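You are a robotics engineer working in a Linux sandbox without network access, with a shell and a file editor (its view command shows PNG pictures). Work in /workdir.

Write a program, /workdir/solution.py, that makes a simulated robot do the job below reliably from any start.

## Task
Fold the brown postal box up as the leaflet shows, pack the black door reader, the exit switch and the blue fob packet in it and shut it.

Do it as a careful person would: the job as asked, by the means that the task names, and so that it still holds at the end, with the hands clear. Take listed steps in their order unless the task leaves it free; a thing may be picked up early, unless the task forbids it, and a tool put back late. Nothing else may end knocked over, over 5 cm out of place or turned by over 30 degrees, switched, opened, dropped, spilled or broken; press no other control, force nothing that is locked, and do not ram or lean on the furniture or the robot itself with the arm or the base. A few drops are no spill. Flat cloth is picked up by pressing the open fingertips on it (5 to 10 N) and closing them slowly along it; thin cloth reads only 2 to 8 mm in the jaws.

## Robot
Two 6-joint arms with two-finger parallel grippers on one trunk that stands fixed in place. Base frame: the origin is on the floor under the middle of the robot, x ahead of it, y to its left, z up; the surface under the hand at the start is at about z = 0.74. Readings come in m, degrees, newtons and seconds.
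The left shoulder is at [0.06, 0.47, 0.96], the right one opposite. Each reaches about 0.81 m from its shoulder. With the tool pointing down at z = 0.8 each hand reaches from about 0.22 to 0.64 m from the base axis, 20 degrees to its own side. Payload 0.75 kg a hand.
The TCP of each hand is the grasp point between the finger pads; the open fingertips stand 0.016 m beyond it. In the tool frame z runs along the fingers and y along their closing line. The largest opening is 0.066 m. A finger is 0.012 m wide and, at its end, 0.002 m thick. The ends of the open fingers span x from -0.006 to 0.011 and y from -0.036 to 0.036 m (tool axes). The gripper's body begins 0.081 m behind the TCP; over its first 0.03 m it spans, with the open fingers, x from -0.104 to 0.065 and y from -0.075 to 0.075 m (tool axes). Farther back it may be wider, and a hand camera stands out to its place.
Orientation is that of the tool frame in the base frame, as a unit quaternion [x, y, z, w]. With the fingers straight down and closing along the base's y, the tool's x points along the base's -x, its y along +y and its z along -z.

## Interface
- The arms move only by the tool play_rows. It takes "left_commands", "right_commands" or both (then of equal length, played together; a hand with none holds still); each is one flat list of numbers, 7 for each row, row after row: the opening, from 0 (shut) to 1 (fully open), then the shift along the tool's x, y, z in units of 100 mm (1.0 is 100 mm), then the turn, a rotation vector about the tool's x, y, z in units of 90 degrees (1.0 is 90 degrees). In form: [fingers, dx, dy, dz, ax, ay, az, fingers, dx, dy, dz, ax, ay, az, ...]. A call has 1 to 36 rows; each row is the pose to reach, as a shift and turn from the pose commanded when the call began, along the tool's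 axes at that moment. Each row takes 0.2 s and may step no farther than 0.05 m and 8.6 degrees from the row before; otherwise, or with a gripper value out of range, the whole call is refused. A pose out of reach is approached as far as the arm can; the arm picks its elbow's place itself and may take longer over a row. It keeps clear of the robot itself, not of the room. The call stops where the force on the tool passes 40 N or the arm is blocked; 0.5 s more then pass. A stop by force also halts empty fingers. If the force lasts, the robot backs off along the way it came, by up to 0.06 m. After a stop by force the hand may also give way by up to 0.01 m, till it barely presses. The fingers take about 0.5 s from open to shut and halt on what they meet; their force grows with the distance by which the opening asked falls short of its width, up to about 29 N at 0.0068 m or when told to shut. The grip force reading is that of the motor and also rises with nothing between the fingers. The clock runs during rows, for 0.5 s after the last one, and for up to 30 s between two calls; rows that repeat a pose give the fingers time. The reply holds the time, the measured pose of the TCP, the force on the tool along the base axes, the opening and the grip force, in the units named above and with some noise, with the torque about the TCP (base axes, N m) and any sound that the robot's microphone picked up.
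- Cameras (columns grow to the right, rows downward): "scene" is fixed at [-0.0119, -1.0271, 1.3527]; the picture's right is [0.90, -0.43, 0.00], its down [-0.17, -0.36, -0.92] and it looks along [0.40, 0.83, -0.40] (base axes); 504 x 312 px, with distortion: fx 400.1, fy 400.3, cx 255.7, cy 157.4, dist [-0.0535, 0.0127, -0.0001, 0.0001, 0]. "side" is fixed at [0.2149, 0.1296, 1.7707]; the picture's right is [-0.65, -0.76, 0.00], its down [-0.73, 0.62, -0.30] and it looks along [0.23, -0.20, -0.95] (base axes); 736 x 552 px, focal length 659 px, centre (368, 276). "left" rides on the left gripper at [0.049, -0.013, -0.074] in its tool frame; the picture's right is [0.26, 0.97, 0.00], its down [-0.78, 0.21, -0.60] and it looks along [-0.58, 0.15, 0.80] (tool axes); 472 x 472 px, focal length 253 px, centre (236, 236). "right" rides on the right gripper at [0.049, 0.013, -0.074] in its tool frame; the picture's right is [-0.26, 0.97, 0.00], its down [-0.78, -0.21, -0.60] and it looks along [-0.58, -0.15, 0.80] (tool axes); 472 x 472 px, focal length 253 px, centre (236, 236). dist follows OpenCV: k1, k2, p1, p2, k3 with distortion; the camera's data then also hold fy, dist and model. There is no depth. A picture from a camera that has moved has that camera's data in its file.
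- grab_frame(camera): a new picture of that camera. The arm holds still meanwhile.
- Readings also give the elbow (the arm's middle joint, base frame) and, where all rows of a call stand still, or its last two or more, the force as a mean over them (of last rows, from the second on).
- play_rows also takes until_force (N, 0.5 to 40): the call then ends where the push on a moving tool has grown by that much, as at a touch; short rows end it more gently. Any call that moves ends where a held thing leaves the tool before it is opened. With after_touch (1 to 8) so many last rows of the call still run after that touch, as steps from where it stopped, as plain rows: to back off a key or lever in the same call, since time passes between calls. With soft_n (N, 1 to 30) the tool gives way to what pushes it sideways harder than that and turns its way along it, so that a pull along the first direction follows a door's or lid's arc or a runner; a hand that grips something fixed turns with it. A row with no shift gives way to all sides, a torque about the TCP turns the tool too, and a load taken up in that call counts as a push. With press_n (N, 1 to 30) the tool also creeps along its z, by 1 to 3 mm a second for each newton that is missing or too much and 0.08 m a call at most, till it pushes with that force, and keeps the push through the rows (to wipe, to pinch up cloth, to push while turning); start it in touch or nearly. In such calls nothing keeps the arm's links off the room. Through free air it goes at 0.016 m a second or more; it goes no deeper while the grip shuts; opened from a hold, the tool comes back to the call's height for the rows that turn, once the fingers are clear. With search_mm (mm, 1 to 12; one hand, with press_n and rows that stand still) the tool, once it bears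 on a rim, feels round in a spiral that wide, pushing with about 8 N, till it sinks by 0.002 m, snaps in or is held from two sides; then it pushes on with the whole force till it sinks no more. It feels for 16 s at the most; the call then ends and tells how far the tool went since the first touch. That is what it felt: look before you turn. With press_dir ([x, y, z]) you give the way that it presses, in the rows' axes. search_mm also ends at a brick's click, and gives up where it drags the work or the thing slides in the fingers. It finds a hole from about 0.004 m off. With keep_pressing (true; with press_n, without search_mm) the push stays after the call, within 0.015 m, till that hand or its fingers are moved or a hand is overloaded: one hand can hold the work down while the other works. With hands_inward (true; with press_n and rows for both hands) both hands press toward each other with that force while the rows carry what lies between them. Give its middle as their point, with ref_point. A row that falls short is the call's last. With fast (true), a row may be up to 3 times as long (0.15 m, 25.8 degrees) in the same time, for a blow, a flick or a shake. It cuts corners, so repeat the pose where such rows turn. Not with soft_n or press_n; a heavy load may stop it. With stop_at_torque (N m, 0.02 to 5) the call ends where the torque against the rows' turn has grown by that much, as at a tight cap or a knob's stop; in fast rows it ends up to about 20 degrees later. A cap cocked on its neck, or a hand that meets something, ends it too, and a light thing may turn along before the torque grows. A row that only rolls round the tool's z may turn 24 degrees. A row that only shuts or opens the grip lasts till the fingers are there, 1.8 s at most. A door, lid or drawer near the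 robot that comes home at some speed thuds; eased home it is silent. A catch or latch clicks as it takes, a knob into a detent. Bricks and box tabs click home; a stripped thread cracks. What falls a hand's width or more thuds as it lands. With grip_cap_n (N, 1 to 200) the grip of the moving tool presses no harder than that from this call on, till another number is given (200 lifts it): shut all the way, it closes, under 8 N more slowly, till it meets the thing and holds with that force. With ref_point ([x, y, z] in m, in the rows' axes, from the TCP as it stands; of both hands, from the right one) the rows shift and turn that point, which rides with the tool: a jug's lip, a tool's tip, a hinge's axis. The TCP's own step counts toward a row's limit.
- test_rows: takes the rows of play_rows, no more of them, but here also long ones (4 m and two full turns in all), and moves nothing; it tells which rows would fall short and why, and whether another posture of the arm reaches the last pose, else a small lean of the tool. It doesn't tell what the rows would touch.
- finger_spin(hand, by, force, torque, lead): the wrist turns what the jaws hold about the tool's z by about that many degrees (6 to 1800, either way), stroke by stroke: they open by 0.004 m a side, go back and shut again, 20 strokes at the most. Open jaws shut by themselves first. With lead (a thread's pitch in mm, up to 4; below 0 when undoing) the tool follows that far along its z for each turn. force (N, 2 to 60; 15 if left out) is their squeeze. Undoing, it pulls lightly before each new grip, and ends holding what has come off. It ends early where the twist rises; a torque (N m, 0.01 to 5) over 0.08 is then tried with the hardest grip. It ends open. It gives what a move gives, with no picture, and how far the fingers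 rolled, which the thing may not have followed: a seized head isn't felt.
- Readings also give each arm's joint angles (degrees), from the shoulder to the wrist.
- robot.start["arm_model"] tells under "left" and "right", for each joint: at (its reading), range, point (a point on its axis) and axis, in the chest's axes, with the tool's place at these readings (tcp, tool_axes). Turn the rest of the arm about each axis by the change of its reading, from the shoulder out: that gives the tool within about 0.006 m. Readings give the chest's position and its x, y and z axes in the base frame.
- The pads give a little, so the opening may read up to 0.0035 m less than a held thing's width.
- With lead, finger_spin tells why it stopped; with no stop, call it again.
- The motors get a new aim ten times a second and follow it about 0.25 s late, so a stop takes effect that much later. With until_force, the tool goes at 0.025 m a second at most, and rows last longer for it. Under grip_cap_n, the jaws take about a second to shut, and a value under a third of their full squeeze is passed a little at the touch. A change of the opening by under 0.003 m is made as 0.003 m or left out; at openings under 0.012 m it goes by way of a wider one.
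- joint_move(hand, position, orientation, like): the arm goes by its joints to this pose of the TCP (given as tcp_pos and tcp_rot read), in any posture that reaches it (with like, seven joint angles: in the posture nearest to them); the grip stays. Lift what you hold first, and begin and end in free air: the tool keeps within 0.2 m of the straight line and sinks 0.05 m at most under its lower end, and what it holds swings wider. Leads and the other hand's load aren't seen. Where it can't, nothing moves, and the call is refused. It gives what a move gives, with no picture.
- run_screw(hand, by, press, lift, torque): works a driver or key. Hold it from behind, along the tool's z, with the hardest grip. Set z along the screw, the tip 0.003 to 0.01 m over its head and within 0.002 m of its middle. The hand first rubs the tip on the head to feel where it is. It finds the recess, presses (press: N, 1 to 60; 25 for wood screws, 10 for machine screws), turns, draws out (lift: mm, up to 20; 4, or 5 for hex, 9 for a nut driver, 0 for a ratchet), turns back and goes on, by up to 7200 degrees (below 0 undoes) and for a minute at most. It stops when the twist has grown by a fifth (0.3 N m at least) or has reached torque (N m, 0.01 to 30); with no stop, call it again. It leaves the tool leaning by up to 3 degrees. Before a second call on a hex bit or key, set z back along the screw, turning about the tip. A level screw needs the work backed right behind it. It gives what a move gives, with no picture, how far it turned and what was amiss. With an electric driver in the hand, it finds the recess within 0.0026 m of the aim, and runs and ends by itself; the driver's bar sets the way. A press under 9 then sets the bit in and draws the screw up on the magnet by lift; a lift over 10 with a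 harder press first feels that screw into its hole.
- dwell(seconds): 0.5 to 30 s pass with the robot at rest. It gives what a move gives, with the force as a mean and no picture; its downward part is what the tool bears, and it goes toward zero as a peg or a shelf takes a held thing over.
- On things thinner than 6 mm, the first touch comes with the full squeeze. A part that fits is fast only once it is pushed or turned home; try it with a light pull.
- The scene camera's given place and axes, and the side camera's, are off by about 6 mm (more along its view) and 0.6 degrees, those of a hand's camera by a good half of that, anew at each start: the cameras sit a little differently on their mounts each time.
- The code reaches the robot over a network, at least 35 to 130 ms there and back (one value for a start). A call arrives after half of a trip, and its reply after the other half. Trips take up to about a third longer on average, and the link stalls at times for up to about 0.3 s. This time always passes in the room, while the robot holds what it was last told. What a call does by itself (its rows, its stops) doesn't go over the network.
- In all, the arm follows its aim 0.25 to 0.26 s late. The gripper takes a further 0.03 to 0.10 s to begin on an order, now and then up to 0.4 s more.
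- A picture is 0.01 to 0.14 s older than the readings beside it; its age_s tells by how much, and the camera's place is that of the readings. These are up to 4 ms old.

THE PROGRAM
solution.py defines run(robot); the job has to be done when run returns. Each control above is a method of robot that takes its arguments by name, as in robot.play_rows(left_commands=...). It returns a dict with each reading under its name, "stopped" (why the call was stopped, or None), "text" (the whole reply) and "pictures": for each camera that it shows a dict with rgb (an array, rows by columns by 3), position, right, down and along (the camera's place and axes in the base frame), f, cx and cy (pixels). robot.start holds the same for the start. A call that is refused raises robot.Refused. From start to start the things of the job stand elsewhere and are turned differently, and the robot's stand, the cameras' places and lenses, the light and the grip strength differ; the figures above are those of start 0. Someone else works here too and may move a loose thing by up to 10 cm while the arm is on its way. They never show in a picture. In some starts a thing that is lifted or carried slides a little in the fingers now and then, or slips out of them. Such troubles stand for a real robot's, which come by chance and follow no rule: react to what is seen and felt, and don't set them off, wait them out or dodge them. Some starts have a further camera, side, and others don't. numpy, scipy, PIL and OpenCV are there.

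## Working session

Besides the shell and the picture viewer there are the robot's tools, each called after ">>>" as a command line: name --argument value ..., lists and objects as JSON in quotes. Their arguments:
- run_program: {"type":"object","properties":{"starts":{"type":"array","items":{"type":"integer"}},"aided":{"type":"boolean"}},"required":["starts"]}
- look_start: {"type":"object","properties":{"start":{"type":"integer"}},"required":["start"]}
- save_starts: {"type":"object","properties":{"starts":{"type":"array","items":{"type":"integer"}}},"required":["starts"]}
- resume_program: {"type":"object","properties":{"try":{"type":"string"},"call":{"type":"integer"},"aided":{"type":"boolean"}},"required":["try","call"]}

Start 0 reads:
clock: 0.0
left_tcp_pos: [0.322, 0.1461, 1.011]
left_tcp_rot: [0.002, 1.0, 0.009, -0.006]
left_wrist_force: [0.1, -0.5, -0.1]
left_moment: [-0.04, -0.02, 0.0]
left_grip_width: 0.066
left_grasp_force: 0.1
left_joint angles: [51.0, 12.3, 0.0, 83.3, 0.0, 85.6, 50.8]
left_elbow: [0.1369, 0.375, 1.2401]
right_tcp_pos: [0.3565, -0.2178, 1.0582]
right_tcp_rot: [-0.002, 1.0, -0.007, -0.008]
right_wrist_force: [0.3, 0.6, -0.3]
right_moment: [0.02, 0.01, 0.02]
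right_grip_width: 0.066
right_grasp_force: 0.0
right_joint angles: [40.4, 6.5, 0.0, 82.2, 0.0, 92.5, 40.2]
right_elbow: [0.131, -0.4101, 1.2509]
chest position: [0.0001, -0.0002, 0.96]
chest axes: [[1.0, 0.0, 0.0], [0.0, 1.0, 0.0], [0.0, 0.0, 1.0]]
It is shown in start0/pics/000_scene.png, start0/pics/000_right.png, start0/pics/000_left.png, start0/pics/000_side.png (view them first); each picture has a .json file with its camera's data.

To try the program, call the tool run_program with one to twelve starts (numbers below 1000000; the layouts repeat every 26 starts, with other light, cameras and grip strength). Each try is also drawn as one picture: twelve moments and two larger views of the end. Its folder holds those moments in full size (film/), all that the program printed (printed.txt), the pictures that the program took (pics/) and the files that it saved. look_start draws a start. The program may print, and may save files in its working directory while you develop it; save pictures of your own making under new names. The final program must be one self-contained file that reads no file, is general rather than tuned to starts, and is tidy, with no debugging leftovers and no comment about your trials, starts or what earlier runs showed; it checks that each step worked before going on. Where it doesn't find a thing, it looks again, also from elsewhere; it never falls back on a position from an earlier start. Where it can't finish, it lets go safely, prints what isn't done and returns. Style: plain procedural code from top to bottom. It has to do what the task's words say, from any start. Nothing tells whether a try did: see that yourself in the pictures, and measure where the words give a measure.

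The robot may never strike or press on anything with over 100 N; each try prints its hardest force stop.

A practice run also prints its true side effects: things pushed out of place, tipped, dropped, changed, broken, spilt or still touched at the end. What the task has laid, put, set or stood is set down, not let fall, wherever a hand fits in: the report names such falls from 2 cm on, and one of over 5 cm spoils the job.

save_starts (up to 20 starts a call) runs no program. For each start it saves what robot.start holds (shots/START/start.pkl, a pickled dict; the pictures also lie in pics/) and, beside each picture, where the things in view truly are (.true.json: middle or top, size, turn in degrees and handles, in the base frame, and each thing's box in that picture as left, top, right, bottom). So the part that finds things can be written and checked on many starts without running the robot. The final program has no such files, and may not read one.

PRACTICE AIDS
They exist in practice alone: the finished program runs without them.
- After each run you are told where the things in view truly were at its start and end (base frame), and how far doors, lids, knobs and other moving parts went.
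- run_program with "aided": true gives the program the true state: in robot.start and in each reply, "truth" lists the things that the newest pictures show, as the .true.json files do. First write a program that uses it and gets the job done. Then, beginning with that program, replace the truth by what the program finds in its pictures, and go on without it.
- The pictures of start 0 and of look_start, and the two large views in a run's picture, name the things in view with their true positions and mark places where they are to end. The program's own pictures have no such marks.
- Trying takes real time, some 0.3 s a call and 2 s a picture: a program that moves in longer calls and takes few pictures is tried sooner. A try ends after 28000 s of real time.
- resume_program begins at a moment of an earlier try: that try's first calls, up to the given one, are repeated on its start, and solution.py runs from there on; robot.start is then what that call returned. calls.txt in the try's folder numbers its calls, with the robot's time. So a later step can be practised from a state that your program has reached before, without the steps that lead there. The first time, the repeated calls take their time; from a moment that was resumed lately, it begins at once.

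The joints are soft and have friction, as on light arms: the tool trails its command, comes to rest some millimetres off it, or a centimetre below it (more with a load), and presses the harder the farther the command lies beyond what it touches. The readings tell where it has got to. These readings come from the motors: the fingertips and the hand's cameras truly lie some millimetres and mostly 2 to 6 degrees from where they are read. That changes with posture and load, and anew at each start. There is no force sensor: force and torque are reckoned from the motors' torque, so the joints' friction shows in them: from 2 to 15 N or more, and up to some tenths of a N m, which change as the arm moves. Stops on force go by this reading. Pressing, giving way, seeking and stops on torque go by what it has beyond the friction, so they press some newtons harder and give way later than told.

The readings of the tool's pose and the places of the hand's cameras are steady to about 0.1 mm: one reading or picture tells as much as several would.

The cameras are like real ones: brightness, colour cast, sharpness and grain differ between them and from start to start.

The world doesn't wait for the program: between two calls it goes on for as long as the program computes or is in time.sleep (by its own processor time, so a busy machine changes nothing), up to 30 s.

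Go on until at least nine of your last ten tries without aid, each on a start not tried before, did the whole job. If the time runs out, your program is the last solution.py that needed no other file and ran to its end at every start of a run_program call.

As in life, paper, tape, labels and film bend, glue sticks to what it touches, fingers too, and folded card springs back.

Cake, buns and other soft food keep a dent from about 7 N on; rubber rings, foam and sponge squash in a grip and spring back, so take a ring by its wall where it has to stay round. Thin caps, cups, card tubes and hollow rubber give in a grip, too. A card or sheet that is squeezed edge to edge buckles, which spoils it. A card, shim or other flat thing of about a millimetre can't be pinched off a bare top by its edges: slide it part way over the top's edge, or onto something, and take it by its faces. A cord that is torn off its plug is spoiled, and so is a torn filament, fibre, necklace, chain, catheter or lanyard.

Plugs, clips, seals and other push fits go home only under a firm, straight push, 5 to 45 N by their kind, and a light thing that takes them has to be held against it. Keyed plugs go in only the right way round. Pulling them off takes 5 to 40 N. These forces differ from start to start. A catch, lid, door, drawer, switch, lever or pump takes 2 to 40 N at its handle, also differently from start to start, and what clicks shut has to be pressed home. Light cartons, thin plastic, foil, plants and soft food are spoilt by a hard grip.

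```bash
cd /workdir; ls -laR . | head -50; for f in start0/pics/*.json; do echo $f; cat $f; echo; done; nproc; python3 -V
```

```text
.:
total 16
drwxr-xr-x  4 agent agent 4096 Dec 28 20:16 .
drwxr-xr-x 22 root  root  4096 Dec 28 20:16 ..
drwxr-xr-x  2 agent agent 4096 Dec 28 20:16 pics
drwxr-xr-x  3 agent agent 4096 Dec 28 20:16 start0

./pics:
total 8
drwxr-xr-x 2 agent agent 4096 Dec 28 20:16 .
drwxr-xr-x 4 agent agent 4096 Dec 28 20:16 ..

./start0:
total 12
drwxr-xr-x 3 agent agent 4096 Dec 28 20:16 .
drwxr-xr-x 4 agent agent 4096 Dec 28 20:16 ..
drwxr-xr-x 2 agent agent 4096 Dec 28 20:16 pics

./start0/pics:
total 1552
drwxr-xr-x 2 agent agent   4096 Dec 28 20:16 .
drwxr-xr-x 3 agent agent   4096 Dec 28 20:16 ..
-rw-r--r-- 1 agent agent    197 Jan  1  1970 000_left.json
-rw-r--r-- 1 agent agent 318539 Jan  1  1970 000_left.png
-rw-r--r-- 1 agent agent    198 Jan  1  1970 000_right.json
-rw-r--r-- 1 agent agent 339118 Jan  1  1970 000_right.png
-rw-r--r-- 1 agent agent    278 Jan  1  1970 000_scene.json
-rw-r--r-- 1 agent agent 257089 Jan  1  1970 000_scene.png
-rw-r--r-- 1 agent agent    199 Jan  1  1970 000_side.json
-rw-r--r-- 1 agent agent 646422 Jan  1  1970 000_side.png
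start0/pics/000_left.json
{"position": [0.2741, 0.1315, 1.085], "right": [-0.2527, 0.9673, 0.0202], "down": [0.7839, 0.1924, 0.5903], "along": [0.5672, 0.1649, -0.8069], "f": 253.0, "cx": 236.0, "cy": 236.0, "age_s": 0.032}
start0/pics/000_right.json
{"position": [0.3094, -0.2035, 1.1332], "right": [0.2531, 0.9672, -0.0166], "down": [0.7853, -0.1954, 0.5875], "along": [0.565, -0.1617, -0.809], "f": 253.0, "cx": 236.0, "cy": 236.0, "age_s": 0.02}
start0/pics/000_scene.json
{"position": [-0.0119, -1.0271, 1.3527], "right": [0.9027, -0.4303, 0.0], "down": [-0.1706, -0.3578, -0.9181], "along": [0.395, 0.8287, -0.3964], "f": 400.1, "cx": 255.7, "cy": 157.4, "fy": 400.3, "dist": [-0.0535, 0.0127, -0.0001, 0.0001, 0], "model": "radial", "age_s": 0.032}
start0/pics/000_side.json
{"position": [0.2149, 0.1296, 1.7707], "right": [-0.6478, -0.7618, 0.0], "down": [-0.7257, 0.6171, -0.3043], "along": [0.2318, -0.1971, -0.9526], "f": 659.4, "cx": 368.0, "cy": 276.0, "age_s": 0.026}
2
Python 3.13.15
```

View /workdir/start0/pics/000_scene.png

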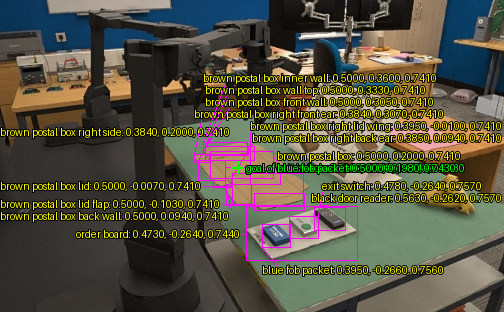

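View /workdir/start0/pics/000_side.png

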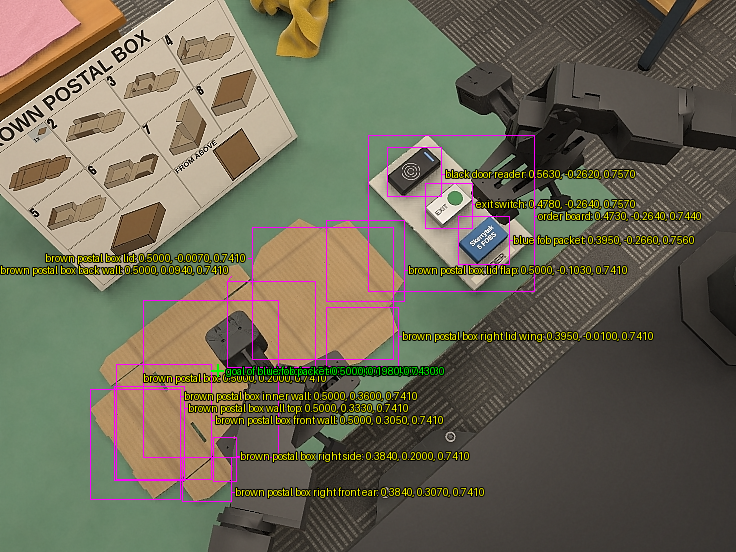

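View /workdir/start0/pics/000_left.png

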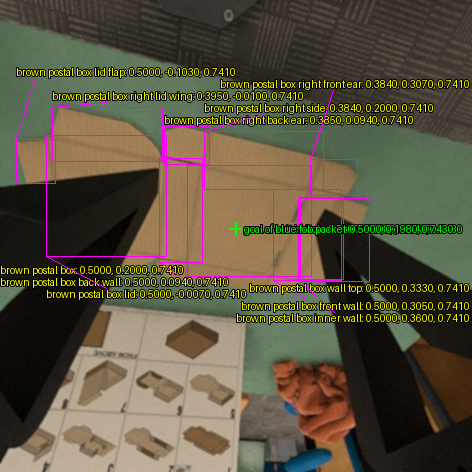

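View /workdir/start0/pics/000_right.png

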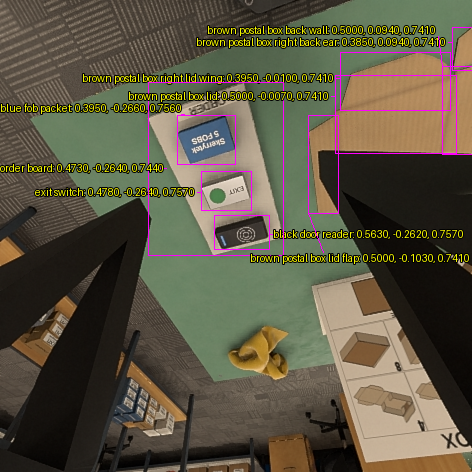

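>>> save_starts --starts '[0,1,2,3,4,5,6,7,8,9,10,11,12,13,14,15,16,17,18,19]'

```text
shots/0: start.pkl, pics/000_scene.true.json, pics/000_right.true.json, pics/000_left.true.json, pics/000_side.true.json
shots/1: start.pkl, pics/000_scene.true.json, pics/000_right.true.json, pics/000_left.true.json, pics/000_side.true.json
shots/2: start.pkl, pics/000_scene.true.json, pics/000_right.true.json, pics/000_left.true.json, pics/000_side.true.json
shots/3: start.pkl, pics/000_scene.true.json, pics/000_right.true.json, pics/000_left.true.json, pics/000_side.true.json
shots/4: start.pkl, pics/000_scene.true.json, pics/000_right.true.json, pics/000_left.true.json, pics/000_side.true.json
shots/5: start.pkl, pics/000_scene.true.json, pics/000_right.true.json, pics/000_left.true.json, pics/000_side.true.json
shots/6: start.pkl, pics/000_scene.true.json, pics/000_right.true.json, pics/000_left.true.json, pics/000_side.true.json
shots/7: start.pkl, pics/000_scene.true.json, pics/000_right.true.json, pics/000_left.true.json, pics/000_side.true.json
shots/8: start.pkl, pics/000_scene.true.json, pics/000_right.true.json, pics/000_left.true.json, pics/000_side.true.json
shots/9: start.pkl, pics/000_scene.true.json, pics/000_right.true.json, pics/000_left.true.json, pics/000_side.true.json
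shots/10: start.pkl, pics/000_scene.true.json, pics/000_right.true.json, pics/000_left.true.json, pics/000_side.true.json
shots/11: start.pkl, pics/000_scene.true.json, pics/000_right.true.json, pics/000_left.true.json, pics/000_side.true.json
shots/12: start.pkl, pics/000_scene.true.json, pics/000_right.true.json, pics/000_left.true.json, pics/000_side.true.json
shots/13: start.pkl, pics/000_scene.true.json, pics/000_right.true.json, pics/000_left.true.json, pics/000_side.true.json
shots/14: start.pkl, pics/000_scene.true.json, pics/000_right.true.json, pics/000_left.true.json, pics/000_side.true.json
shots/15: start.pkl, pics/000_scene.true.json, pics/000_right.true.json, pics/000_left.true.json, pics/000_side.true.json
shots/16: start.pkl, pics/000_scene.true.json, pics/000_right.true.json, pics/000_left.true.json, pics/000_side.true.json
shots/17: start.pkl, pics/000_scene.true.json, pics/000_right.true.json, pics/000_left.true.json, pics/000_side.true.json
shots/18: start.pkl, pics/000_scene.true.json, pics/000_right.true.json, pics/000_left.true.json, pics/000_side.true.json
shots/19: start.pkl, pics/000_scene.true.json, pics/000_right.true.json, pics/000_left.true.json, pics/000_side.true.json
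```

>>> save_starts --starts '[20,21,22,23,24,25]'

```text
shots/20: start.pkl, pics/000_scene.true.json, pics/000_right.true.json, pics/000_left.true.json, pics/000_side.true.json
shots/21: start.pkl, pics/000_scene.true.json, pics/000_right.true.json, pics/000_left.true.json, pics/000_side.true.json
shots/22: start.pkl, pics/000_scene.true.json, pics/000_right.true.json, pics/000_left.true.json, pics/000_side.true.json
shots/23: start.pkl, pics/000_scene.true.json, pics/000_right.true.json, pics/000_left.true.json, pics/000_side.true.json
shots/24: start.pkl, pics/000_scene.true.json, pics/000_right.true.json, pics/000_left.true.json, pics/000_side.true.json
shots/25: start.pkl, pics/000_scene.true.json, pics/000_right.true.json, pics/000_left.true.json, pics/000_side.true.json
```

```bash
cd /workdir; ls -R shots/0; cat shots/0/pics/000_side.true.json; echo; python3 -c "
import pickle
d=pickle.load(open('shots/0/start.pkl','rb'))
for k,v in d.items():
    if k!='pictures': print(k,':',v)
for k,v in d['pictures'].items():
    print(k,{a:(b if a!='rgb' else b.shape) for a,b in v.items()})
"; pip list 2>/dev/null; free -g
```

```text
shots/0:
pics
start.pkl

shots/0/pics:
000_left.json
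000_left.png
000_left.true.json
000_right.json
000_right.png
000_right.true.json
000_scene.json
000_scene.png
000_scene.true.json
000_side.json
000_side.png
000_side.true.json
{"time_s": 0.0, "things": [{"name": "brown postal box", "centre": [0.5, 0.2, 0.741], "size": [0.183, 0.163, 0.003], "yaw": -180.0, "tilt": 0, "foot_top_z": [0.74, 0.743], "box": [143, 300, 278, 457]}, {"name": "black door reader", "centre": [0.563, -0.262, 0.757], "size": [0.09, 0.044, 0.018], "yaw": -89.0, "tilt": 0, "foot_top_z": [0.748, 0.766], "box": [387, 147, 441, 196]}, {"name": "brown postal box inside", "top": [0.5, 0.198, 0.743], "size": [0.156, 0.126], "yaw": -180.0}, {"name": "exit switch", "centre": [0.478, -0.264, 0.757], "size": [0.07, 0.044, 0.018], "yaw": -89.0, "tilt": 0, "foot_top_z": [0.748, 0.766], "box": [425, 183, 472, 228]}, {"name": "blue fob packet", "centre": [0.395, -0.266, 0.756], "size": [0.07, 0.045, 0.017], "yaw": -89.0, "tilt": 0, "foot_top_z": [0.748, 0.765], "box": [458, 216, 509, 264]}, {"name": "brown postal box right back ear", "centre": [0.385, 0.094, 0.741], "handles": [[0.389, 0.074, 0.741]], "moves": "turns", "axis": [-1.0, 0.0, 0.0], "pivot": [0.384, 0.121, 0.741], "now": 0.0, "shut_open": [90.0, 0.0]}, {"name": "brown postal box right side", "centre": [0.384, 0.2, 0.741], "moves": "turns", "axis": [0.0, 1.0, 0.0], "pivot": [0.409, 0.2, 0.741], "now": 0.0, "shut_open": [90.0, 0.0], "box": [213, 437, 236, 481]}, {"name": "brown postal box right lid wing", "centre": [0.395, -0.01, 0.741], "handles": [[0.381, -0.021, 0.741]], "moves": "turns", "axis": [0.0, 1.0, 0.0], "pivot": [0.413, -0.007, 0.741], "now": 0.0, "shut_open": [90.0, 0.0], "box": [326, 307, 398, 366]}, {"name": "brown postal box right front ear", "centre": [0.384, 0.307, 0.741], "handles": [[0.389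, 0.33, 0.741]], "moves": "turns", "axis": [1.0, 0.0, 0.0], "pivot": [0.384, 0.278, 0.741], "now": -0.0, "shut_open": [90.0, 0.0], "box": [182, 457, 231, 501]}, {"name": "brown postal box back wall", "centre": [0.5, 0.094, 0.741], "moves": "turns", "axis": [-1.0, 0.0, 0.0], "pivot": [0.5, 0.118, 0.741], "now": -0.0, "shut_open": [90.0, 0.0], "box": [227, 281, 315, 367]}, {"name": "order board", "centre": [0.473, -0.264, 0.744], "size": [0.14, 0.26, 0.008], "yaw": -89.0, "tilt": 0, "foot_top_z": [0.74, 0.748], "box": [368, 135, 534, 291]}, {"name": "brown postal box lid", "centre": [0.5, -0.007, 0.741], "moves": "turns", "axis": [-1.0, 0.0, 0.0], "pivot": [0.5, 0.07, 0.741], "now": 0.0, "shut_open": [90.0, 0.0], "box": [252, 227, 393, 359]}, {"name": "brown postal box front wall", "centre": [0.5, 0.305, 0.741], "moves": "turns", "axis": [1.0, 0.0, 0.0], "pivot": [0.5, 0.281, 0.741], "now": -0.0, "shut_open": [90.0, 0.0], "box": [116, 364, 211, 479]}, {"name": "brown postal box lid flap", "centre": [0.5, -0.103, 0.741], "handles": [[0.5, -0.115, 0.741]], "moves": "turns", "axis": [-1.0, 0.0, 0.0], "pivot": [0.5, -0.083, 0.741], "now": 0.0, "shut_open": [90.0, 0.0], "box": [326, 220, 404, 301]}, {"name": "brown postal box wall top", "centre": [0.5, 0.333, 0.741], "moves": "turns", "axis": [1.0, 0.0, 0.0], "pivot": [0.5, 0.329, 0.741], "now": -0.0, "shut_open": [90.0, 0.0], "box": [114, 386, 184, 480]}, {"name": "brown postal box inner wall", "centre": [0.5, 0.36, 0.741], "handles": [[0.5, 0.375, 0.741]], "moves": "turns", "axis": [1.0, 0.0, 0.0], "pivot": [0.5, 0.336, 0.741], "now": 0.0, "shut_open": [90.0, 0.0], "box": [90, 389, 180, 499]}]}
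stopped : None
text : clock: 0.0
left_tcp_pos: [0.322, 0.1461, 1.011]
left_tcp_rot: [0.002, 1.0, 0.009, -0.006]
left_wrist_force: [0.1, -0.5, -0.1]
left_moment: [-0.04, -0.02, 0.0]
left_grip_width: 0.066
left_grasp_force: 0.1
left_joint angles: [51.0, 12.3, 0.0, 83.3, 0.0, 85.6, 50.8]
left_elbow: [0.1369, 0.375, 1.2401]
right_tcp_pos: [0.3565, -0.2178, 1.0582]
right_tcp_rot: [-0.002, 1.0, -0.007, -0.008]
right_wrist_force: [0.3, 0.6, -0.3]
right_moment: [0.02, 0.01, 0.02]
right_grip_width: 0.066
right_grasp_force: 0.0
right_joint angles: [40.4, 6.5, 0.0, 82.2, 0.0, 92.5, 40.2]
right_elbow: [0.131, -0.4101, 1.2509]
chest position: [0.0001, -0.0002, 0.96]
chest axes: [[1.0, 0.0, 0.0], [0.0, 1.0, 0.0], [0.0, 0.0, 1.0]]
clock : 0.0
left_tcp_pos : [0.322, 0.1461, 1.011]
left_tcp_rot : [0.002, 1.0, 0.009, -0.006]
left_wrist_force : [0.1, -0.5, -0.1]
left_moment : [-0.04, -0.02, 0.0]
left_grip_width : 0.066
left_grasp_force : 0.1
left_joint angles : [51.0, 12.3, 0.0, 83.3, 0.0, 85.6, 50.8]
left_elbow : [0.1369, 0.375, 1.2401]
right_tcp_pos : [0.3565, -0.2178, 1.0582]
right_tcp_rot : [-0.002, 1.0, -0.007, -0.008]
right_wrist_force : [0.3, 0.6, -0.3]
right_moment : [0.02, 0.01, 0.02]
right_grip_width : 0.066
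right_grasp_force : 0.0
right_joint angles : [40.4, 6.5, 0.0, 82.2, 0.0, 92.5, 40.2]
right_elbow : [0.131, -0.4101, 1.2509]
chest position : [0.0001, -0.0002, 0.96]
chest axes : [[1.0, 0.0, 0.0], [0.0, 1.0, 0.0], [0.0, 0.0, 1.0]]
arm_model : {'left': {'at': [51.03, 12.34, 0.01, 83.28, 0.0, 85.64, 50.8], 'range': [[-175.0, 175.0], [-104.0, 70.0], [0.0, 0.0], [2.0, 178.0], [-175.0, 175.0], [-105.0, 126.0], [-175.0, 175.0]], 'point': [[0.06, 0.47, -0.0481], [0.06, 0.47, 0.0], [0.06, 0.47, 0.0], [0.1369, 0.3749, 0.2803], [0.2621, 0.2202, 0.2607], [0.3247, 0.1428, 0.2509], [0.3232, 0.1446, 0.1462]], 'axis': [[0.0, 0.0, -1.0], [0.7775, 0.6289, 0.0], [0.0, 0.0, 0.0], [0.7775, 0.6289, 0.0], [-0.6259, 0.7738, 0.098], [0.7775, 0.6289, 0.0001], [0.0138, -0.0171, 0.9998]], 'slides': [False, False, False, False, False, False, False], 'tcp': [0.322, 0.1462, 0.0513], 'tool_axes': [[-0.9999, 0.0032, 0.013], [0.0034, 0.9998, 0.0171], [-0.013, 0.0171, -0.9998]]}, 'right': {'at': [40.38, 6.55, 0.0, 82.17, 0.0, 92.48, 40.16], 'range': [[-175.0, 175.0], [-104.0, 70.0], [0.0, 0.0], [2.0, 178.0], [-175.0, 175.0], [-105.0, 126.0], [-175.0, 175.0]], 'point': [[0.06, -0.47, -0.048], [0.06, -0.47, 0.0], [0.06, -0.47, 0.0], [0.1311, -0.4095, 0.2913], [0.2834, -0.28, 0.2957], [0.3596, -0.2152, 0.2979], [0.3579, -0.2166, 0.1932]], 'axis': [[0.0, 0.0, 1.0], [-0.6479, 0.7617, 0.0], [0.0, 0.0, 0.0], [-0.6479, 0.7617, 0.0], [0.7615, 0.6477, 0.0223], [-0.6479, 0.7617, 0.0001], [-0.016, -0.0135, -0.9998]], 'slides': [False, False, False, False, False, False, False], 'tcp': [0.3565, -0.2179, 0.0982], 'tool_axes': [[-0.9999, -0.003, 0.0153], [-0.0032, 0.9999, -0.0135], [-0.0152, -0.0135, -0.9998]]}}
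scene {'position': array([-0.0119, -1.0271,  1.3527]), 'right': array([ 0.9027, -0.4303,  0.    ]), 'down': array([-0.1706, -0.3578, -0.9181]), 'along': array([ 0.395 ,  0.8287, -0.3964]), 'f': 400.1, 'cx': 255.7, 'cy': 157.4, 'fy': 400.3, 'dist': array([-0.0535,  0.0127, -0.0001,  0.0001,  0.    ]), 'model': 'radial', 'age_s': 0.032, 'rgb': (312, 504, 3)}
right {'position': array([ 0.3094, -0.2035,  1.1332]), 'right': array([ 0.2531,  0.9672, -0.0166]), 'down': array([ 0.7853, -0.1954,  0.5875]), 'along': array([ 0.565 , -0.1617, -0.809 ]), 'f': 253.0, 'cx': 236.0, 'cy': 236.0, 'age_s': 0.02, 'rgb': (472, 472, 3)}
left {'position': array([0.2741, 0.1315, 1.085 ]), 'right': array([-0.2527,  0.9673,  0.0202]), 'down': array([0.7839, 0.1924, 0.5903]), 'along': array([ 0.5672,  0.1649, -0.8069]), 'f': 253.0, 'cx': 236.0, 'cy': 236.0, 'age_s': 0.032, 'rgb': (472, 472, 3)}
side {'position': array([0.2149, 0.1296, 1.7707]), 'right': array([-0.6478, -0.7618,  0.    ]), 'down': array([-0.7257,  0.6171, -0.3043]), 'along': array([ 0.2318, -0.1971, -0.9526]), 'f': 659.4, 'cx': 368.0, 'cy': 276.0, 'age_s': 0.026, 'rgb': (552, 736, 3)}
               total        used        free      shared  buff/cache   available
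Mem:               3           0           3           0           0           3
Swap:              0           0           0
```

```bash
cd /workdir; python3 -c "
import pickle,json,glob
for s in range(26):
    d=pickle.load(open(f'shots/{s}/start.pkl','rb'))
    T={}
    for f in glob.glob(f'shots/{s}/pics/*.true.json'):
        for t in json.load(open(f))['things']: T[t['name']]=t
    print(s,list(d['pictures'].keys()), d['chest position'], d['left_tcp_pos'], d['right_tcp_pos'])
    for n in ['brown postal box','brown postal box inside','black door reader','exit switch','blue fob packet','order board']:
        t=T.get(n)
        if t: print('    ',n,t.get('centre',t.get('top')),t['size'],t['yaw'])
    print('    ',sorted(k for k in T if 'brown' not in k))
"; python3 -c "import numpy, scipy, cv2, PIL; print(numpy.__version__, scipy.__version__, cv2.__version__)"; python3 -c "import mujoco"; python3 -c "import matplotlib"
```

```text
0 ['scene', 'right', 'left', 'side'] [0.0001, -0.0002, 0.96] [0.322, 0.1461, 1.011] [0.3565, -0.2178, 1.0582]
     brown postal box [0.5, 0.2, 0.741] [0.183, 0.163, 0.003] -180.0
     brown postal box inside [0.5, 0.198, 0.743] [0.156, 0.126] -180.0
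     black door reader [0.563, -0.262, 0.757] [0.09, 0.044, 0.018] -89.0
     exit switch [0.478, -0.264, 0.757] [0.07, 0.044, 0.018] -89.0
     blue fob packet [0.395, -0.266, 0.756] [0.07, 0.045, 0.017] -89.0
     order board [0.473, -0.264, 0.744] [0.14, 0.26, 0.008] -89.0
     ['black door reader', 'blue fob packet', 'exit switch', 'order board']
1 ['scene', 'right', 'left', 'side'] [0.0002, -0.0001, 0.96] [0.3476, 0.0594, 1.0257] [0.4475, -0.2769, 0.997]
     brown postal box [0.35, 0.15, 0.741] [0.183, 0.163, 0.003] -180.0
     brown postal box inside [0.35, 0.148, 0.743] [0.156, 0.126] -180.0
     black door reader [0.336, -0.398, 0.757] [0.09, 0.044, 0.018] 177.0
     exit switch [0.34, -0.313, 0.757] [0.07, 0.044, 0.018] 177.0
     blue fob packet [0.344, -0.23, 0.756] [0.07, 0.045, 0.017] 177.0
     order board [0.34, -0.308, 0.744] [0.14, 0.26, 0.008] 177.0
     ['black door reader', 'blue fob packet', 'exit switch', 'order board']
2 ['scene', 'right', 'left', 'side'] [-0.0001, 0.0001, 0.96] [0.3304, 0.1264, 1.0199] [0.4033, -0.263, 0.9873]
     brown postal box [0.4, 0.2, 0.741] [0.183, 0.163, 0.003] -180.0
     brown postal box inside [0.4, 0.198, 0.743] [0.156, 0.126] -180.0
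     black door reader [0.482, -0.244, 0.757] [0.09, 0.044, 0.018] -73.0
     exit switch [0.401, -0.269, 0.757] [0.07, 0.044, 0.018] -73.0
     blue fob packet [0.322, -0.293, 0.756] [0.07, 0.045, 0.017] -73.0
     order board [0.396, -0.27, 0.744] [0.14, 0.26, 0.008] -73.0
     ['black door reader', 'blue fob packet', 'exit switch', 'order board']
3 ['scene', 'right', 'left', 'side'] [0.0001, -0.0001, 0.96] [0.3513, 0.0223, 0.9823] [0.3567, -0.3283, 0.9977]
     brown postal box [0.45, 0.05, 0.741] [0.183, 0.163, 0.003] -180.0
     brown postal box inside [0.45, 0.048, 0.743] [0.156, 0.126] -180.0
     black door reader [0.522, -0.401, 0.757] [0.09, 0.044, 0.018] -90.0
     exit switch [0.437, -0.401, 0.757] [0.07, 0.044, 0.018] -90.0
     blue fob packet [0.354, -0.4, 0.756] [0.07, 0.045, 0.017] -90.0
     order board [0.432, -0.401, 0.744] [0.14, 0.26, 0.008] -90.0
     ['black door reader', 'blue fob packet', 'exit switch', 'order board']
4 ['scene', 'right', 'left', 'side'] [0.0, -0.0, 0.9598] [0.3514, 0.0315, 1.0139] [0.4457, -0.3822, 1.0509]
     brown postal box [0.35, 0.1, 0.741] [0.183, 0.163, 0.003] -180.0
     brown postal box inside [0.35, 0.098, 0.743] [0.156, 0.126] -180.0
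     black door reader [0.435, -0.419, 0.757] [0.09, 0.044, 0.018] -109.0
     exit switch [0.355, -0.392, 0.757] [0.07, 0.044, 0.018] -109.0
     blue fob packet [0.276, -0.365, 0.756] [0.07, 0.045, 0.017] -109.0
     order board [0.35, -0.39, 0.744] [0.14, 0.26, 0.008] -109.0
     ['black door reader', 'blue fob packet', 'exit switch', 'order board']
5 ['scene', 'right', 'left', 'side'] [-0.0001, 0.0002, 0.9599] [0.3465, 0.0676, 0.9648] [0.4408, -0.4109, 1.0579]
     brown postal box [0.35, 0.15, 0.741] [0.183, 0.163, 0.003] -180.0
     brown postal box inside [0.35, 0.148, 0.743] [0.156, 0.126] -180.0
     black door reader [0.241, -0.305, 0.757] [0.09, 0.044, 0.018] 81.0
     exit switch [0.325, -0.318, 0.757] [0.07, 0.044, 0.018] 81.0
     blue fob packet [0.407, -0.33, 0.756] [0.07, 0.045, 0.017] 81.0
     ['black door reader', 'blue fob packet', 'exit switch']
6 ['scene', 'right', 'left', 'side'] [-0.0001, -0.0001, 0.96] [0.2884, 0.0204, 1.0694] [0.3695, -0.3136, 1.0222]
     brown postal box [0.45, 0.1, 0.741] [0.183, 0.163, 0.003] -180.0
     brown postal box inside [0.45, 0.098, 0.743] [0.156, 0.126] -180.0
     black door reader [0.522, -0.362, 0.757] [0.09, 0.044, 0.018] -91.0
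     exit switch [0.437, -0.36, 0.757] [0.07, 0.044, 0.018] -91.0
     blue fob packet [0.354, -0.359, 0.756] [0.07, 0.045, 0.017] -91.0
     order board [0.432, -0.36, 0.744] [0.14, 0.26, 0.008] -91.0
     ['black door reader', 'blue fob packet', 'exit switch', 'order board']
7 ['scene', 'right', 'left', 'side'] [-0.0, -0.0, 0.9599] [0.3521, 0.0064, 0.974] [0.4373, -0.3801, 1.0414]
     brown postal box [0.35, 0.1, 0.741] [0.183, 0.163, 0.003] -180.0
     brown postal box inside [0.35, 0.098, 0.743] [0.156, 0.126] -180.0
     black door reader [0.453, -0.353, 0.757] [0.09, 0.044, 0.018] -92.0
     exit switch [0.368, -0.351, 0.757] [0.07, 0.044, 0.018] -92.0
     blue fob packet [0.285, -0.348, 0.756] [0.07, 0.045, 0.017] -92.0
     order board [0.363, -0.351, 0.744] [0.14, 0.26, 0.008] -92.0
     ['black door reader', 'blue fob packet', 'exit switch', 'order board']
8 ['scene', 'right', 'left', 'side'] [0.0001, -0.0001, 0.96] [0.2844, -0.0396, 0.9414] [0.3132, -0.4158, 1.0605]
     brown postal box [0.35, 0.05, 0.741] [0.183, 0.163, 0.003] -180.0
     brown postal box inside [0.35, 0.048, 0.743] [0.156, 0.126] -180.0
     black door reader [0.425, -0.371, 0.757] [0.09, 0.044, 0.018] -84.0
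     exit switch [0.341, -0.38, 0.757] [0.07, 0.044, 0.018] -84.0
     blue fob packet [0.258, -0.389, 0.756] [0.07, 0.045, 0.017] -84.0
     ['black door reader', 'blue fob packet', 'exit switch']
9 ['scene', 'right', 'left', 'side'] [-0.0, -0.0, 0.9599] [0.3436, 0.0822, 0.9716] [0.4139, -0.3042, 1.0272]
     brown postal box [0.4, 0.15, 0.741] [0.183, 0.163, 0.003] -180.0
     brown postal box inside [0.4, 0.148, 0.743] [0.156, 0.126] -180.0
     black door reader [0.469, -0.346, 0.757] [0.09, 0.044, 0.018] -106.0
     exit switch [0.387, -0.323, 0.757] [0.07, 0.044, 0.018] -106.0
     blue fob packet [0.307, -0.301, 0.756] [0.07, 0.045, 0.017] -106.0
     order board [0.382, -0.322, 0.744] [0.14, 0.26, 0.008] -106.0
     ['black door reader', 'blue fob packet', 'exit switch', 'order board']
10 ['scene', 'right', 'left', 'side'] [0.0001, -0.0001, 0.96] [0.3367, 0.108, 1.0332] [0.3474, -0.232, 1.0419]
     brown postal box [0.45, 0.15, 0.741] [0.183, 0.163, 0.003] -180.0
     brown postal box inside [0.45, 0.148, 0.743] [0.156, 0.126] -180.0
     black door reader [0.536, -0.307, 0.757] [0.09, 0.044, 0.018] -96.0
     exit switch [0.452, -0.298, 0.757] [0.07, 0.044, 0.018] -96.0
     blue fob packet [0.369, -0.289, 0.756] [0.07, 0.045, 0.017] -96.0
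     order board [0.447, -0.297, 0.744] [0.14, 0.26, 0.008] -96.0
     ['black door reader', 'blue fob packet', 'exit switch', 'order board']
11 ['scene', 'right', 'left', 'side'] [-0.0001, 0.0002, 0.96] [0.2863, 0.0386, 1.0645] [0.4102, -0.3548, 1.063]
     brown postal box [0.395, 0.096, 0.741] [0.183, 0.163, 0.003] 180.0
     brown postal box inside [0.395, 0.094, 0.743] [0.156, 0.126] 180.0
     black door reader [0.488, -0.347, 0.757] [0.09, 0.044, 0.018] -89.0
     exit switch [0.403, -0.348, 0.757] [0.07, 0.044, 0.018] -89.0
     blue fob packet [0.32, -0.349, 0.756] [0.07, 0.045, 0.017] -89.0
     order board [0.398, -0.348, 0.744] [0.14, 0.26, 0.008] -89.0
     ['black door reader', 'blue fob packet', 'exit switch', 'order board']
12 ['scene', 'right', 'left', 'side'] [-0.0, 0.0001, 0.9601] [0.2811, 0.0693, 1.0576] [0.3618, -0.2092, 1.0295]
     brown postal box [0.5, 0.2, 0.741] [0.183, 0.163, 0.003] -180.0
     brown postal box inside [0.5, 0.198, 0.743] [0.156, 0.126] -180.0
     black door reader [0.564, -0.238, 0.757] [0.09, 0.044, 0.018] -72.0
     exit switch [0.483, -0.263, 0.757] [0.07, 0.044, 0.018] -72.0
     blue fob packet [0.403, -0.288, 0.756] [0.07, 0.045, 0.017] -72.0
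     order board [0.478, -0.265, 0.744] [0.14, 0.26, 0.008] -72.0
     ['black door reader', 'blue fob packet', 'exit switch', 'order board']
13 ['scene', 'right', 'left', 'side'] [-0.0, -0.0, 0.9601] [0.2861, 0.0407, 1.0694] [0.3811, -0.3808, 0.9934]
     brown postal box [0.4, 0.1, 0.741] [0.183, 0.163, 0.003] -180.0
     brown postal box inside [0.4, 0.098, 0.743] [0.156, 0.126] -180.0
     black door reader [0.46, -0.322, 0.757] [0.09, 0.044, 0.018] -82.0
     exit switch [0.376, -0.333, 0.757] [0.07, 0.044, 0.018] -82.0
     blue fob packet [0.294, -0.344, 0.756] [0.07, 0.045, 0.017] -82.0
     order board [0.371, -0.334, 0.744] [0.14, 0.26, 0.008] -82.0
     ['black door reader', 'blue fob packet', 'exit switch', 'order board']
14 ['scene', 'right', 'left', 'side'] [0.0003, 0.0, 0.96] [0.2873, 0.0022, 0.9429] [0.424, -0.3415, 1.0042]
     brown postal box [0.45, 0.1, 0.741] [0.183, 0.163, 0.003] -180.0
     brown postal box inside [0.45, 0.098, 0.743] [0.156, 0.126] -180.0
     black door reader [0.424, -0.474, 0.757] [0.09, 0.044, 0.018] -173.0
     exit switch [0.413, -0.389, 0.757] [0.07, 0.044, 0.018] -173.0
     blue fob packet [0.403, -0.307, 0.756] [0.07, 0.045, 0.017] -173.0
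     order board [0.412, -0.384, 0.744] [0.14, 0.26, 0.008] -173.0
     ['black door reader', 'blue fob packet', 'exit switch', 'order board']
15 ['scene', 'right', 'left', 'side'] [-0.0004, -0.0, 0.96] [0.3385, 0.101, 1.0082] [0.3207, -0.1477, 1.0128]
     brown postal box [0.5, 0.2, 0.741] [0.183, 0.163, 0.003] -180.0
     brown postal box inside [0.5, 0.198, 0.743] [0.156, 0.126] -180.0
     black door reader [0.567, -0.272, 0.757] [0.09, 0.044, 0.018] -97.0
     exit switch [0.482, -0.262, 0.757] [0.07, 0.044, 0.018] -97.0
     blue fob packet [0.4, -0.252, 0.756] [0.07, 0.045, 0.017] -97.0
     order board [0.477, -0.261, 0.744] [0.14, 0.26, 0.008] -97.0
     ['black door reader', 'blue fob packet', 'exit switch', 'order board']
16 ['scene', 'right', 'left', 'side'] [0.0001, -0.0001, 0.9601] [0.2842, 0.0524, 1.0624] [0.3684, -0.2477, 1.0706]
     brown postal box [0.45, 0.1, 0.741] [0.183, 0.163, 0.003] -180.0
     brown postal box inside [0.45, 0.098, 0.743] [0.156, 0.126] -180.0
     black door reader [0.335, -0.323, 0.757] [0.09, 0.044, 0.018] 81.0
     exit switch [0.419, -0.336, 0.757] [0.07, 0.044, 0.018] 81.0
     blue fob packet [0.501, -0.349, 0.756] [0.07, 0.045, 0.017] 81.0
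     order board [0.424, -0.337, 0.744] [0.14, 0.26, 0.008] 81.0
     ['black door reader', 'blue fob packet', 'exit switch', 'order board']
17 ['scene', 'right', 'left', 'side'] [0.0, -0.0001, 0.96] [0.2812, 0.0665, 1.0414] [0.3767, -0.2559, 0.9748]
     brown postal box [0.4, 0.15, 0.741] [0.183, 0.163, 0.003] -180.0
     brown postal box inside [0.4, 0.148, 0.743] [0.156, 0.126] -180.0
     black door reader [0.483, -0.304, 0.757] [0.09, 0.044, 0.018] -74.0
     exit switch [0.401, -0.327, 0.757] [0.07, 0.044, 0.018] -74.0
     blue fob packet [0.321, -0.349, 0.756] [0.07, 0.045, 0.017] -74.0
     order board [0.396, -0.328, 0.744] [0.14, 0.26, 0.008] -74.0
     ['black door reader', 'blue fob packet', 'exit switch', 'order board']
18 ['scene', 'right', 'left', 'side'] [0.0001, 0.0003, 0.96] [0.3409, 0.0933, 1.0146] [0.3166, -0.1561, 1.0186]
     brown postal box [0.4, 0.2, 0.741] [0.183, 0.163, 0.003] -180.0
     brown postal box inside [0.4, 0.198, 0.743] [0.156, 0.126] -180.0
     black door reader [0.469, -0.258, 0.757] [0.09, 0.044, 0.018] -76.0
     exit switch [0.386, -0.278, 0.757] [0.07, 0.044, 0.018] -76.0
     blue fob packet [0.305, -0.297, 0.756] [0.07, 0.045, 0.017] -76.0
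     order board [0.381, -0.279, 0.744] [0.14, 0.26, 0.008] -76.0
     ['black door reader', 'blue fob packet', 'exit switch', 'order board']
19 ['scene', 'right', 'left', 'side'] [0.0001, -0.0001, 0.9601] [0.2876, -0.0125, 0.9425] [0.418, -0.3993, 0.9813]
     brown postal box [0.45, 0.05, 0.741] [0.183, 0.163, 0.003] -180.0
     brown postal box inside [0.45, 0.048, 0.743] [0.156, 0.126] -180.0
     black door reader [0.513, -0.363, 0.757] [0.09, 0.044, 0.018] -75.0
     exit switch [0.43, -0.384, 0.757] [0.07, 0.044, 0.018] -75.0
     blue fob packet [0.35, -0.405, 0.756] [0.07, 0.045, 0.017] -75.0
     order board [0.426, -0.386, 0.744] [0.14, 0.26, 0.008] -75.0
     ['black door reader', 'blue fob packet', 'exit switch', 'order board']
20 ['scene', 'right', 'left', 'side'] [-0.0, 0.0001, 0.9598] [0.3512, 0.035, 1.017] [0.4259, -0.395, 1.0311]
     brown postal box [0.45, 0.05, 0.741] [0.183, 0.163, 0.003] -180.0
     brown postal box inside [0.45, 0.048, 0.743] [0.156, 0.126] -180.0
     black door reader [0.511, -0.414, 0.757] [0.09, 0.044, 0.018] -113.0
     exit switch [0.433, -0.381, 0.757] [0.07, 0.044, 0.018] -113.0
     blue fob packet [0.356, -0.349, 0.756] [0.07, 0.045, 0.017] -113.0
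     order board [0.428, -0.379, 0.744] [0.14, 0.26, 0.008] -113.0
     ['black door reader', 'blue fob packet', 'exit switch', 'order board']
21 ['scene', 'right', 'left', 'side'] [0.0001, 0.0001, 0.96] [0.2757, 0.0874, 1.072] [0.3641, -0.2035, 0.9771]
     brown postal box [0.5, 0.2, 0.741] [0.183, 0.163, 0.003] -180.0
     brown postal box inside [0.5, 0.198, 0.743] [0.156, 0.126] -180.0
     black door reader [0.587, -0.252, 0.757] [0.09, 0.044, 0.018] -88.0
     exit switch [0.502, -0.256, 0.757] [0.07, 0.044, 0.018] -88.0
     blue fob packet [0.42, -0.259, 0.756] [0.07, 0.045, 0.017] -88.0
     order board [0.497, -0.256, 0.744] [0.14, 0.26, 0.008] -88.0
     ['black door reader', 'blue fob packet', 'exit switch', 'order board']
22 ['scene', 'right', 'left', 'side'] [-0.0, 0.0, 0.96] [0.3427, 0.0844, 0.9918] [0.4179, -0.2077, 0.9788]
     brown postal box [0.45, 0.15, 0.741] [0.183, 0.163, 0.003] -180.0
     brown postal box inside [0.45, 0.148, 0.743] [0.156, 0.126] -180.0
     black door reader [0.512, -0.274, 0.757] [0.09, 0.044, 0.018] -86.0
     exit switch [0.427, -0.279, 0.757] [0.07, 0.044, 0.018] -86.0
     blue fob packet [0.344, -0.284, 0.756] [0.07, 0.045, 0.017] -86.0
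     order board [0.422, -0.279, 0.744] [0.14, 0.26, 0.008] -86.0
     ['black door reader', 'blue fob packet', 'exit switch', 'order board']
23 ['scene', 'right', 'left', 'side'] [0.0001, 0.0001, 0.9598] [0.3504, 0.0396, 0.9886] [0.3672, -0.3259, 1.0253]
     brown postal box [0.45, 0.05, 0.741] [0.183, 0.163, 0.003] -180.0
     brown postal box inside [0.45, 0.048, 0.743] [0.156, 0.126] -180.0
     black door reader [0.523, -0.376, 0.757] [0.09, 0.044, 0.018] -78.0
     exit switch [0.44, -0.394, 0.757] [0.07, 0.044, 0.018] -78.0
     blue fob packet [0.359, -0.411, 0.756] [0.07, 0.045, 0.017] -78.0
     order board [0.435, -0.395, 0.744] [0.14, 0.26, 0.008] -78.0
     ['black door reader', 'blue fob packet', 'exit switch', 'order board']
24 ['scene', 'right', 'left', 'side'] [-0.0001, -0.0, 0.96] [0.284, -0.0438, 0.9421] [0.3121, -0.3963, 0.9736]
     brown postal box [0.35, 0.05, 0.741] [0.183, 0.163, 0.003] -180.0
     brown postal box inside [0.35, 0.048, 0.743] [0.156, 0.126] -180.0
     black door reader [0.426, -0.418, 0.757] [0.09, 0.044, 0.018] -88.0
     exit switch [0.341, -0.422, 0.757] [0.07, 0.044, 0.018] -88.0
     blue fob packet [0.258, -0.425, 0.756] [0.07, 0.045, 0.017] -88.0
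     order board [0.336, -0.422, 0.744] [0.14, 0.26, 0.008] -88.0
     ['black door reader', 'blue fob packet', 'exit switch', 'order board']
25 ['scene', 'right', 'left', 'side'] [-0.0001, 0.0, 0.9601] [0.3482, 0.0541, 0.9916] [0.389, -0.3781, 1.0237]
     brown postal box [0.4, 0.1, 0.741] [0.183, 0.163, 0.003] -180.0
     brown postal box inside [0.4, 0.098, 0.743] [0.156, 0.126] -180.0
     black door reader [0.508, -0.394, 0.757] [0.09, 0.044, 0.018] -99.0
     exit switch [0.424, -0.381, 0.757] [0.07, 0.044, 0.018] -99.0
     blue fob packet [0.342, -0.368, 0.756] [0.07, 0.045, 0.017] -99.0
     order board [0.419, -0.38, 0.744] [0.14, 0.26, 0.008] -99.0
     ['black door reader', 'blue fob packet', 'exit switch', 'order board']
2.3.5 1.16.1 4.12.0Traceback (most recent call last):
  File "<string>", line 1, in <module>
    import matplotlib
ModuleNotFoundError: No module named 'matplotlib'
```

View /workdir/shots/0/pics/000_side.png

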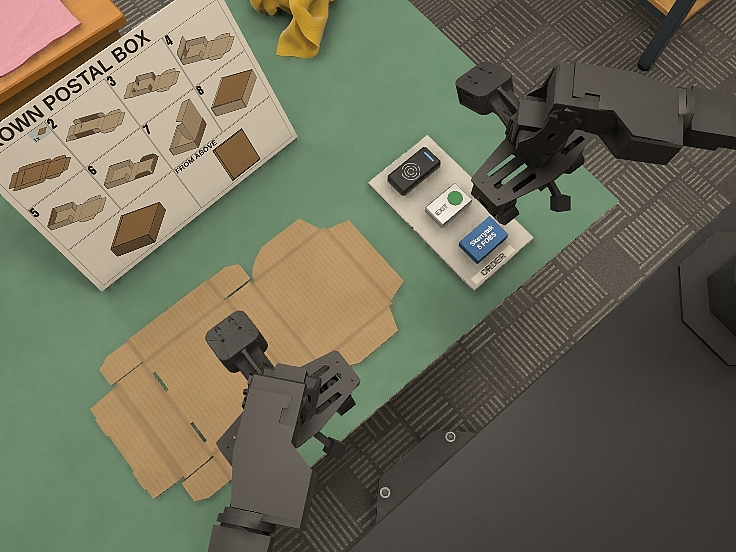

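```bash
cd /workdir; python3 -c "import mujoco; print(mujoco.__version__)"; python3 -c "
import cv2,numpy as np
for name,rng in (('a',range(0,12)),('b',range(12,26))):
    ims=[cv2.resize(cv2.imread(f'shots/{s}/pics/000_side.png'),(480,360)) for s in rng]
    for im,s in zip(ims,rng): cv2.putText(im,str(s),(5,25),0,0.9,(0,255,255),2)
    while len(ims)%4: ims.append(ims[0]*0)
    cv2.imwrite(f'pics/side_{name}.png',np.vstack([np.hstack(ims[i:i+4]) for i in range(0,len(ims),4)]))
ims=[cv2.resize(cv2.imread(f'shots/{s}/pics/000_scene.png'),(400,250)) for s in range(25)]
cv2.imwrite(f'pics/scene_a.png',np.vstack([np.hstack(ims[i:i+5]) for i in range(0,len(ims),5)]))
"
```

```text
3.10.0
```

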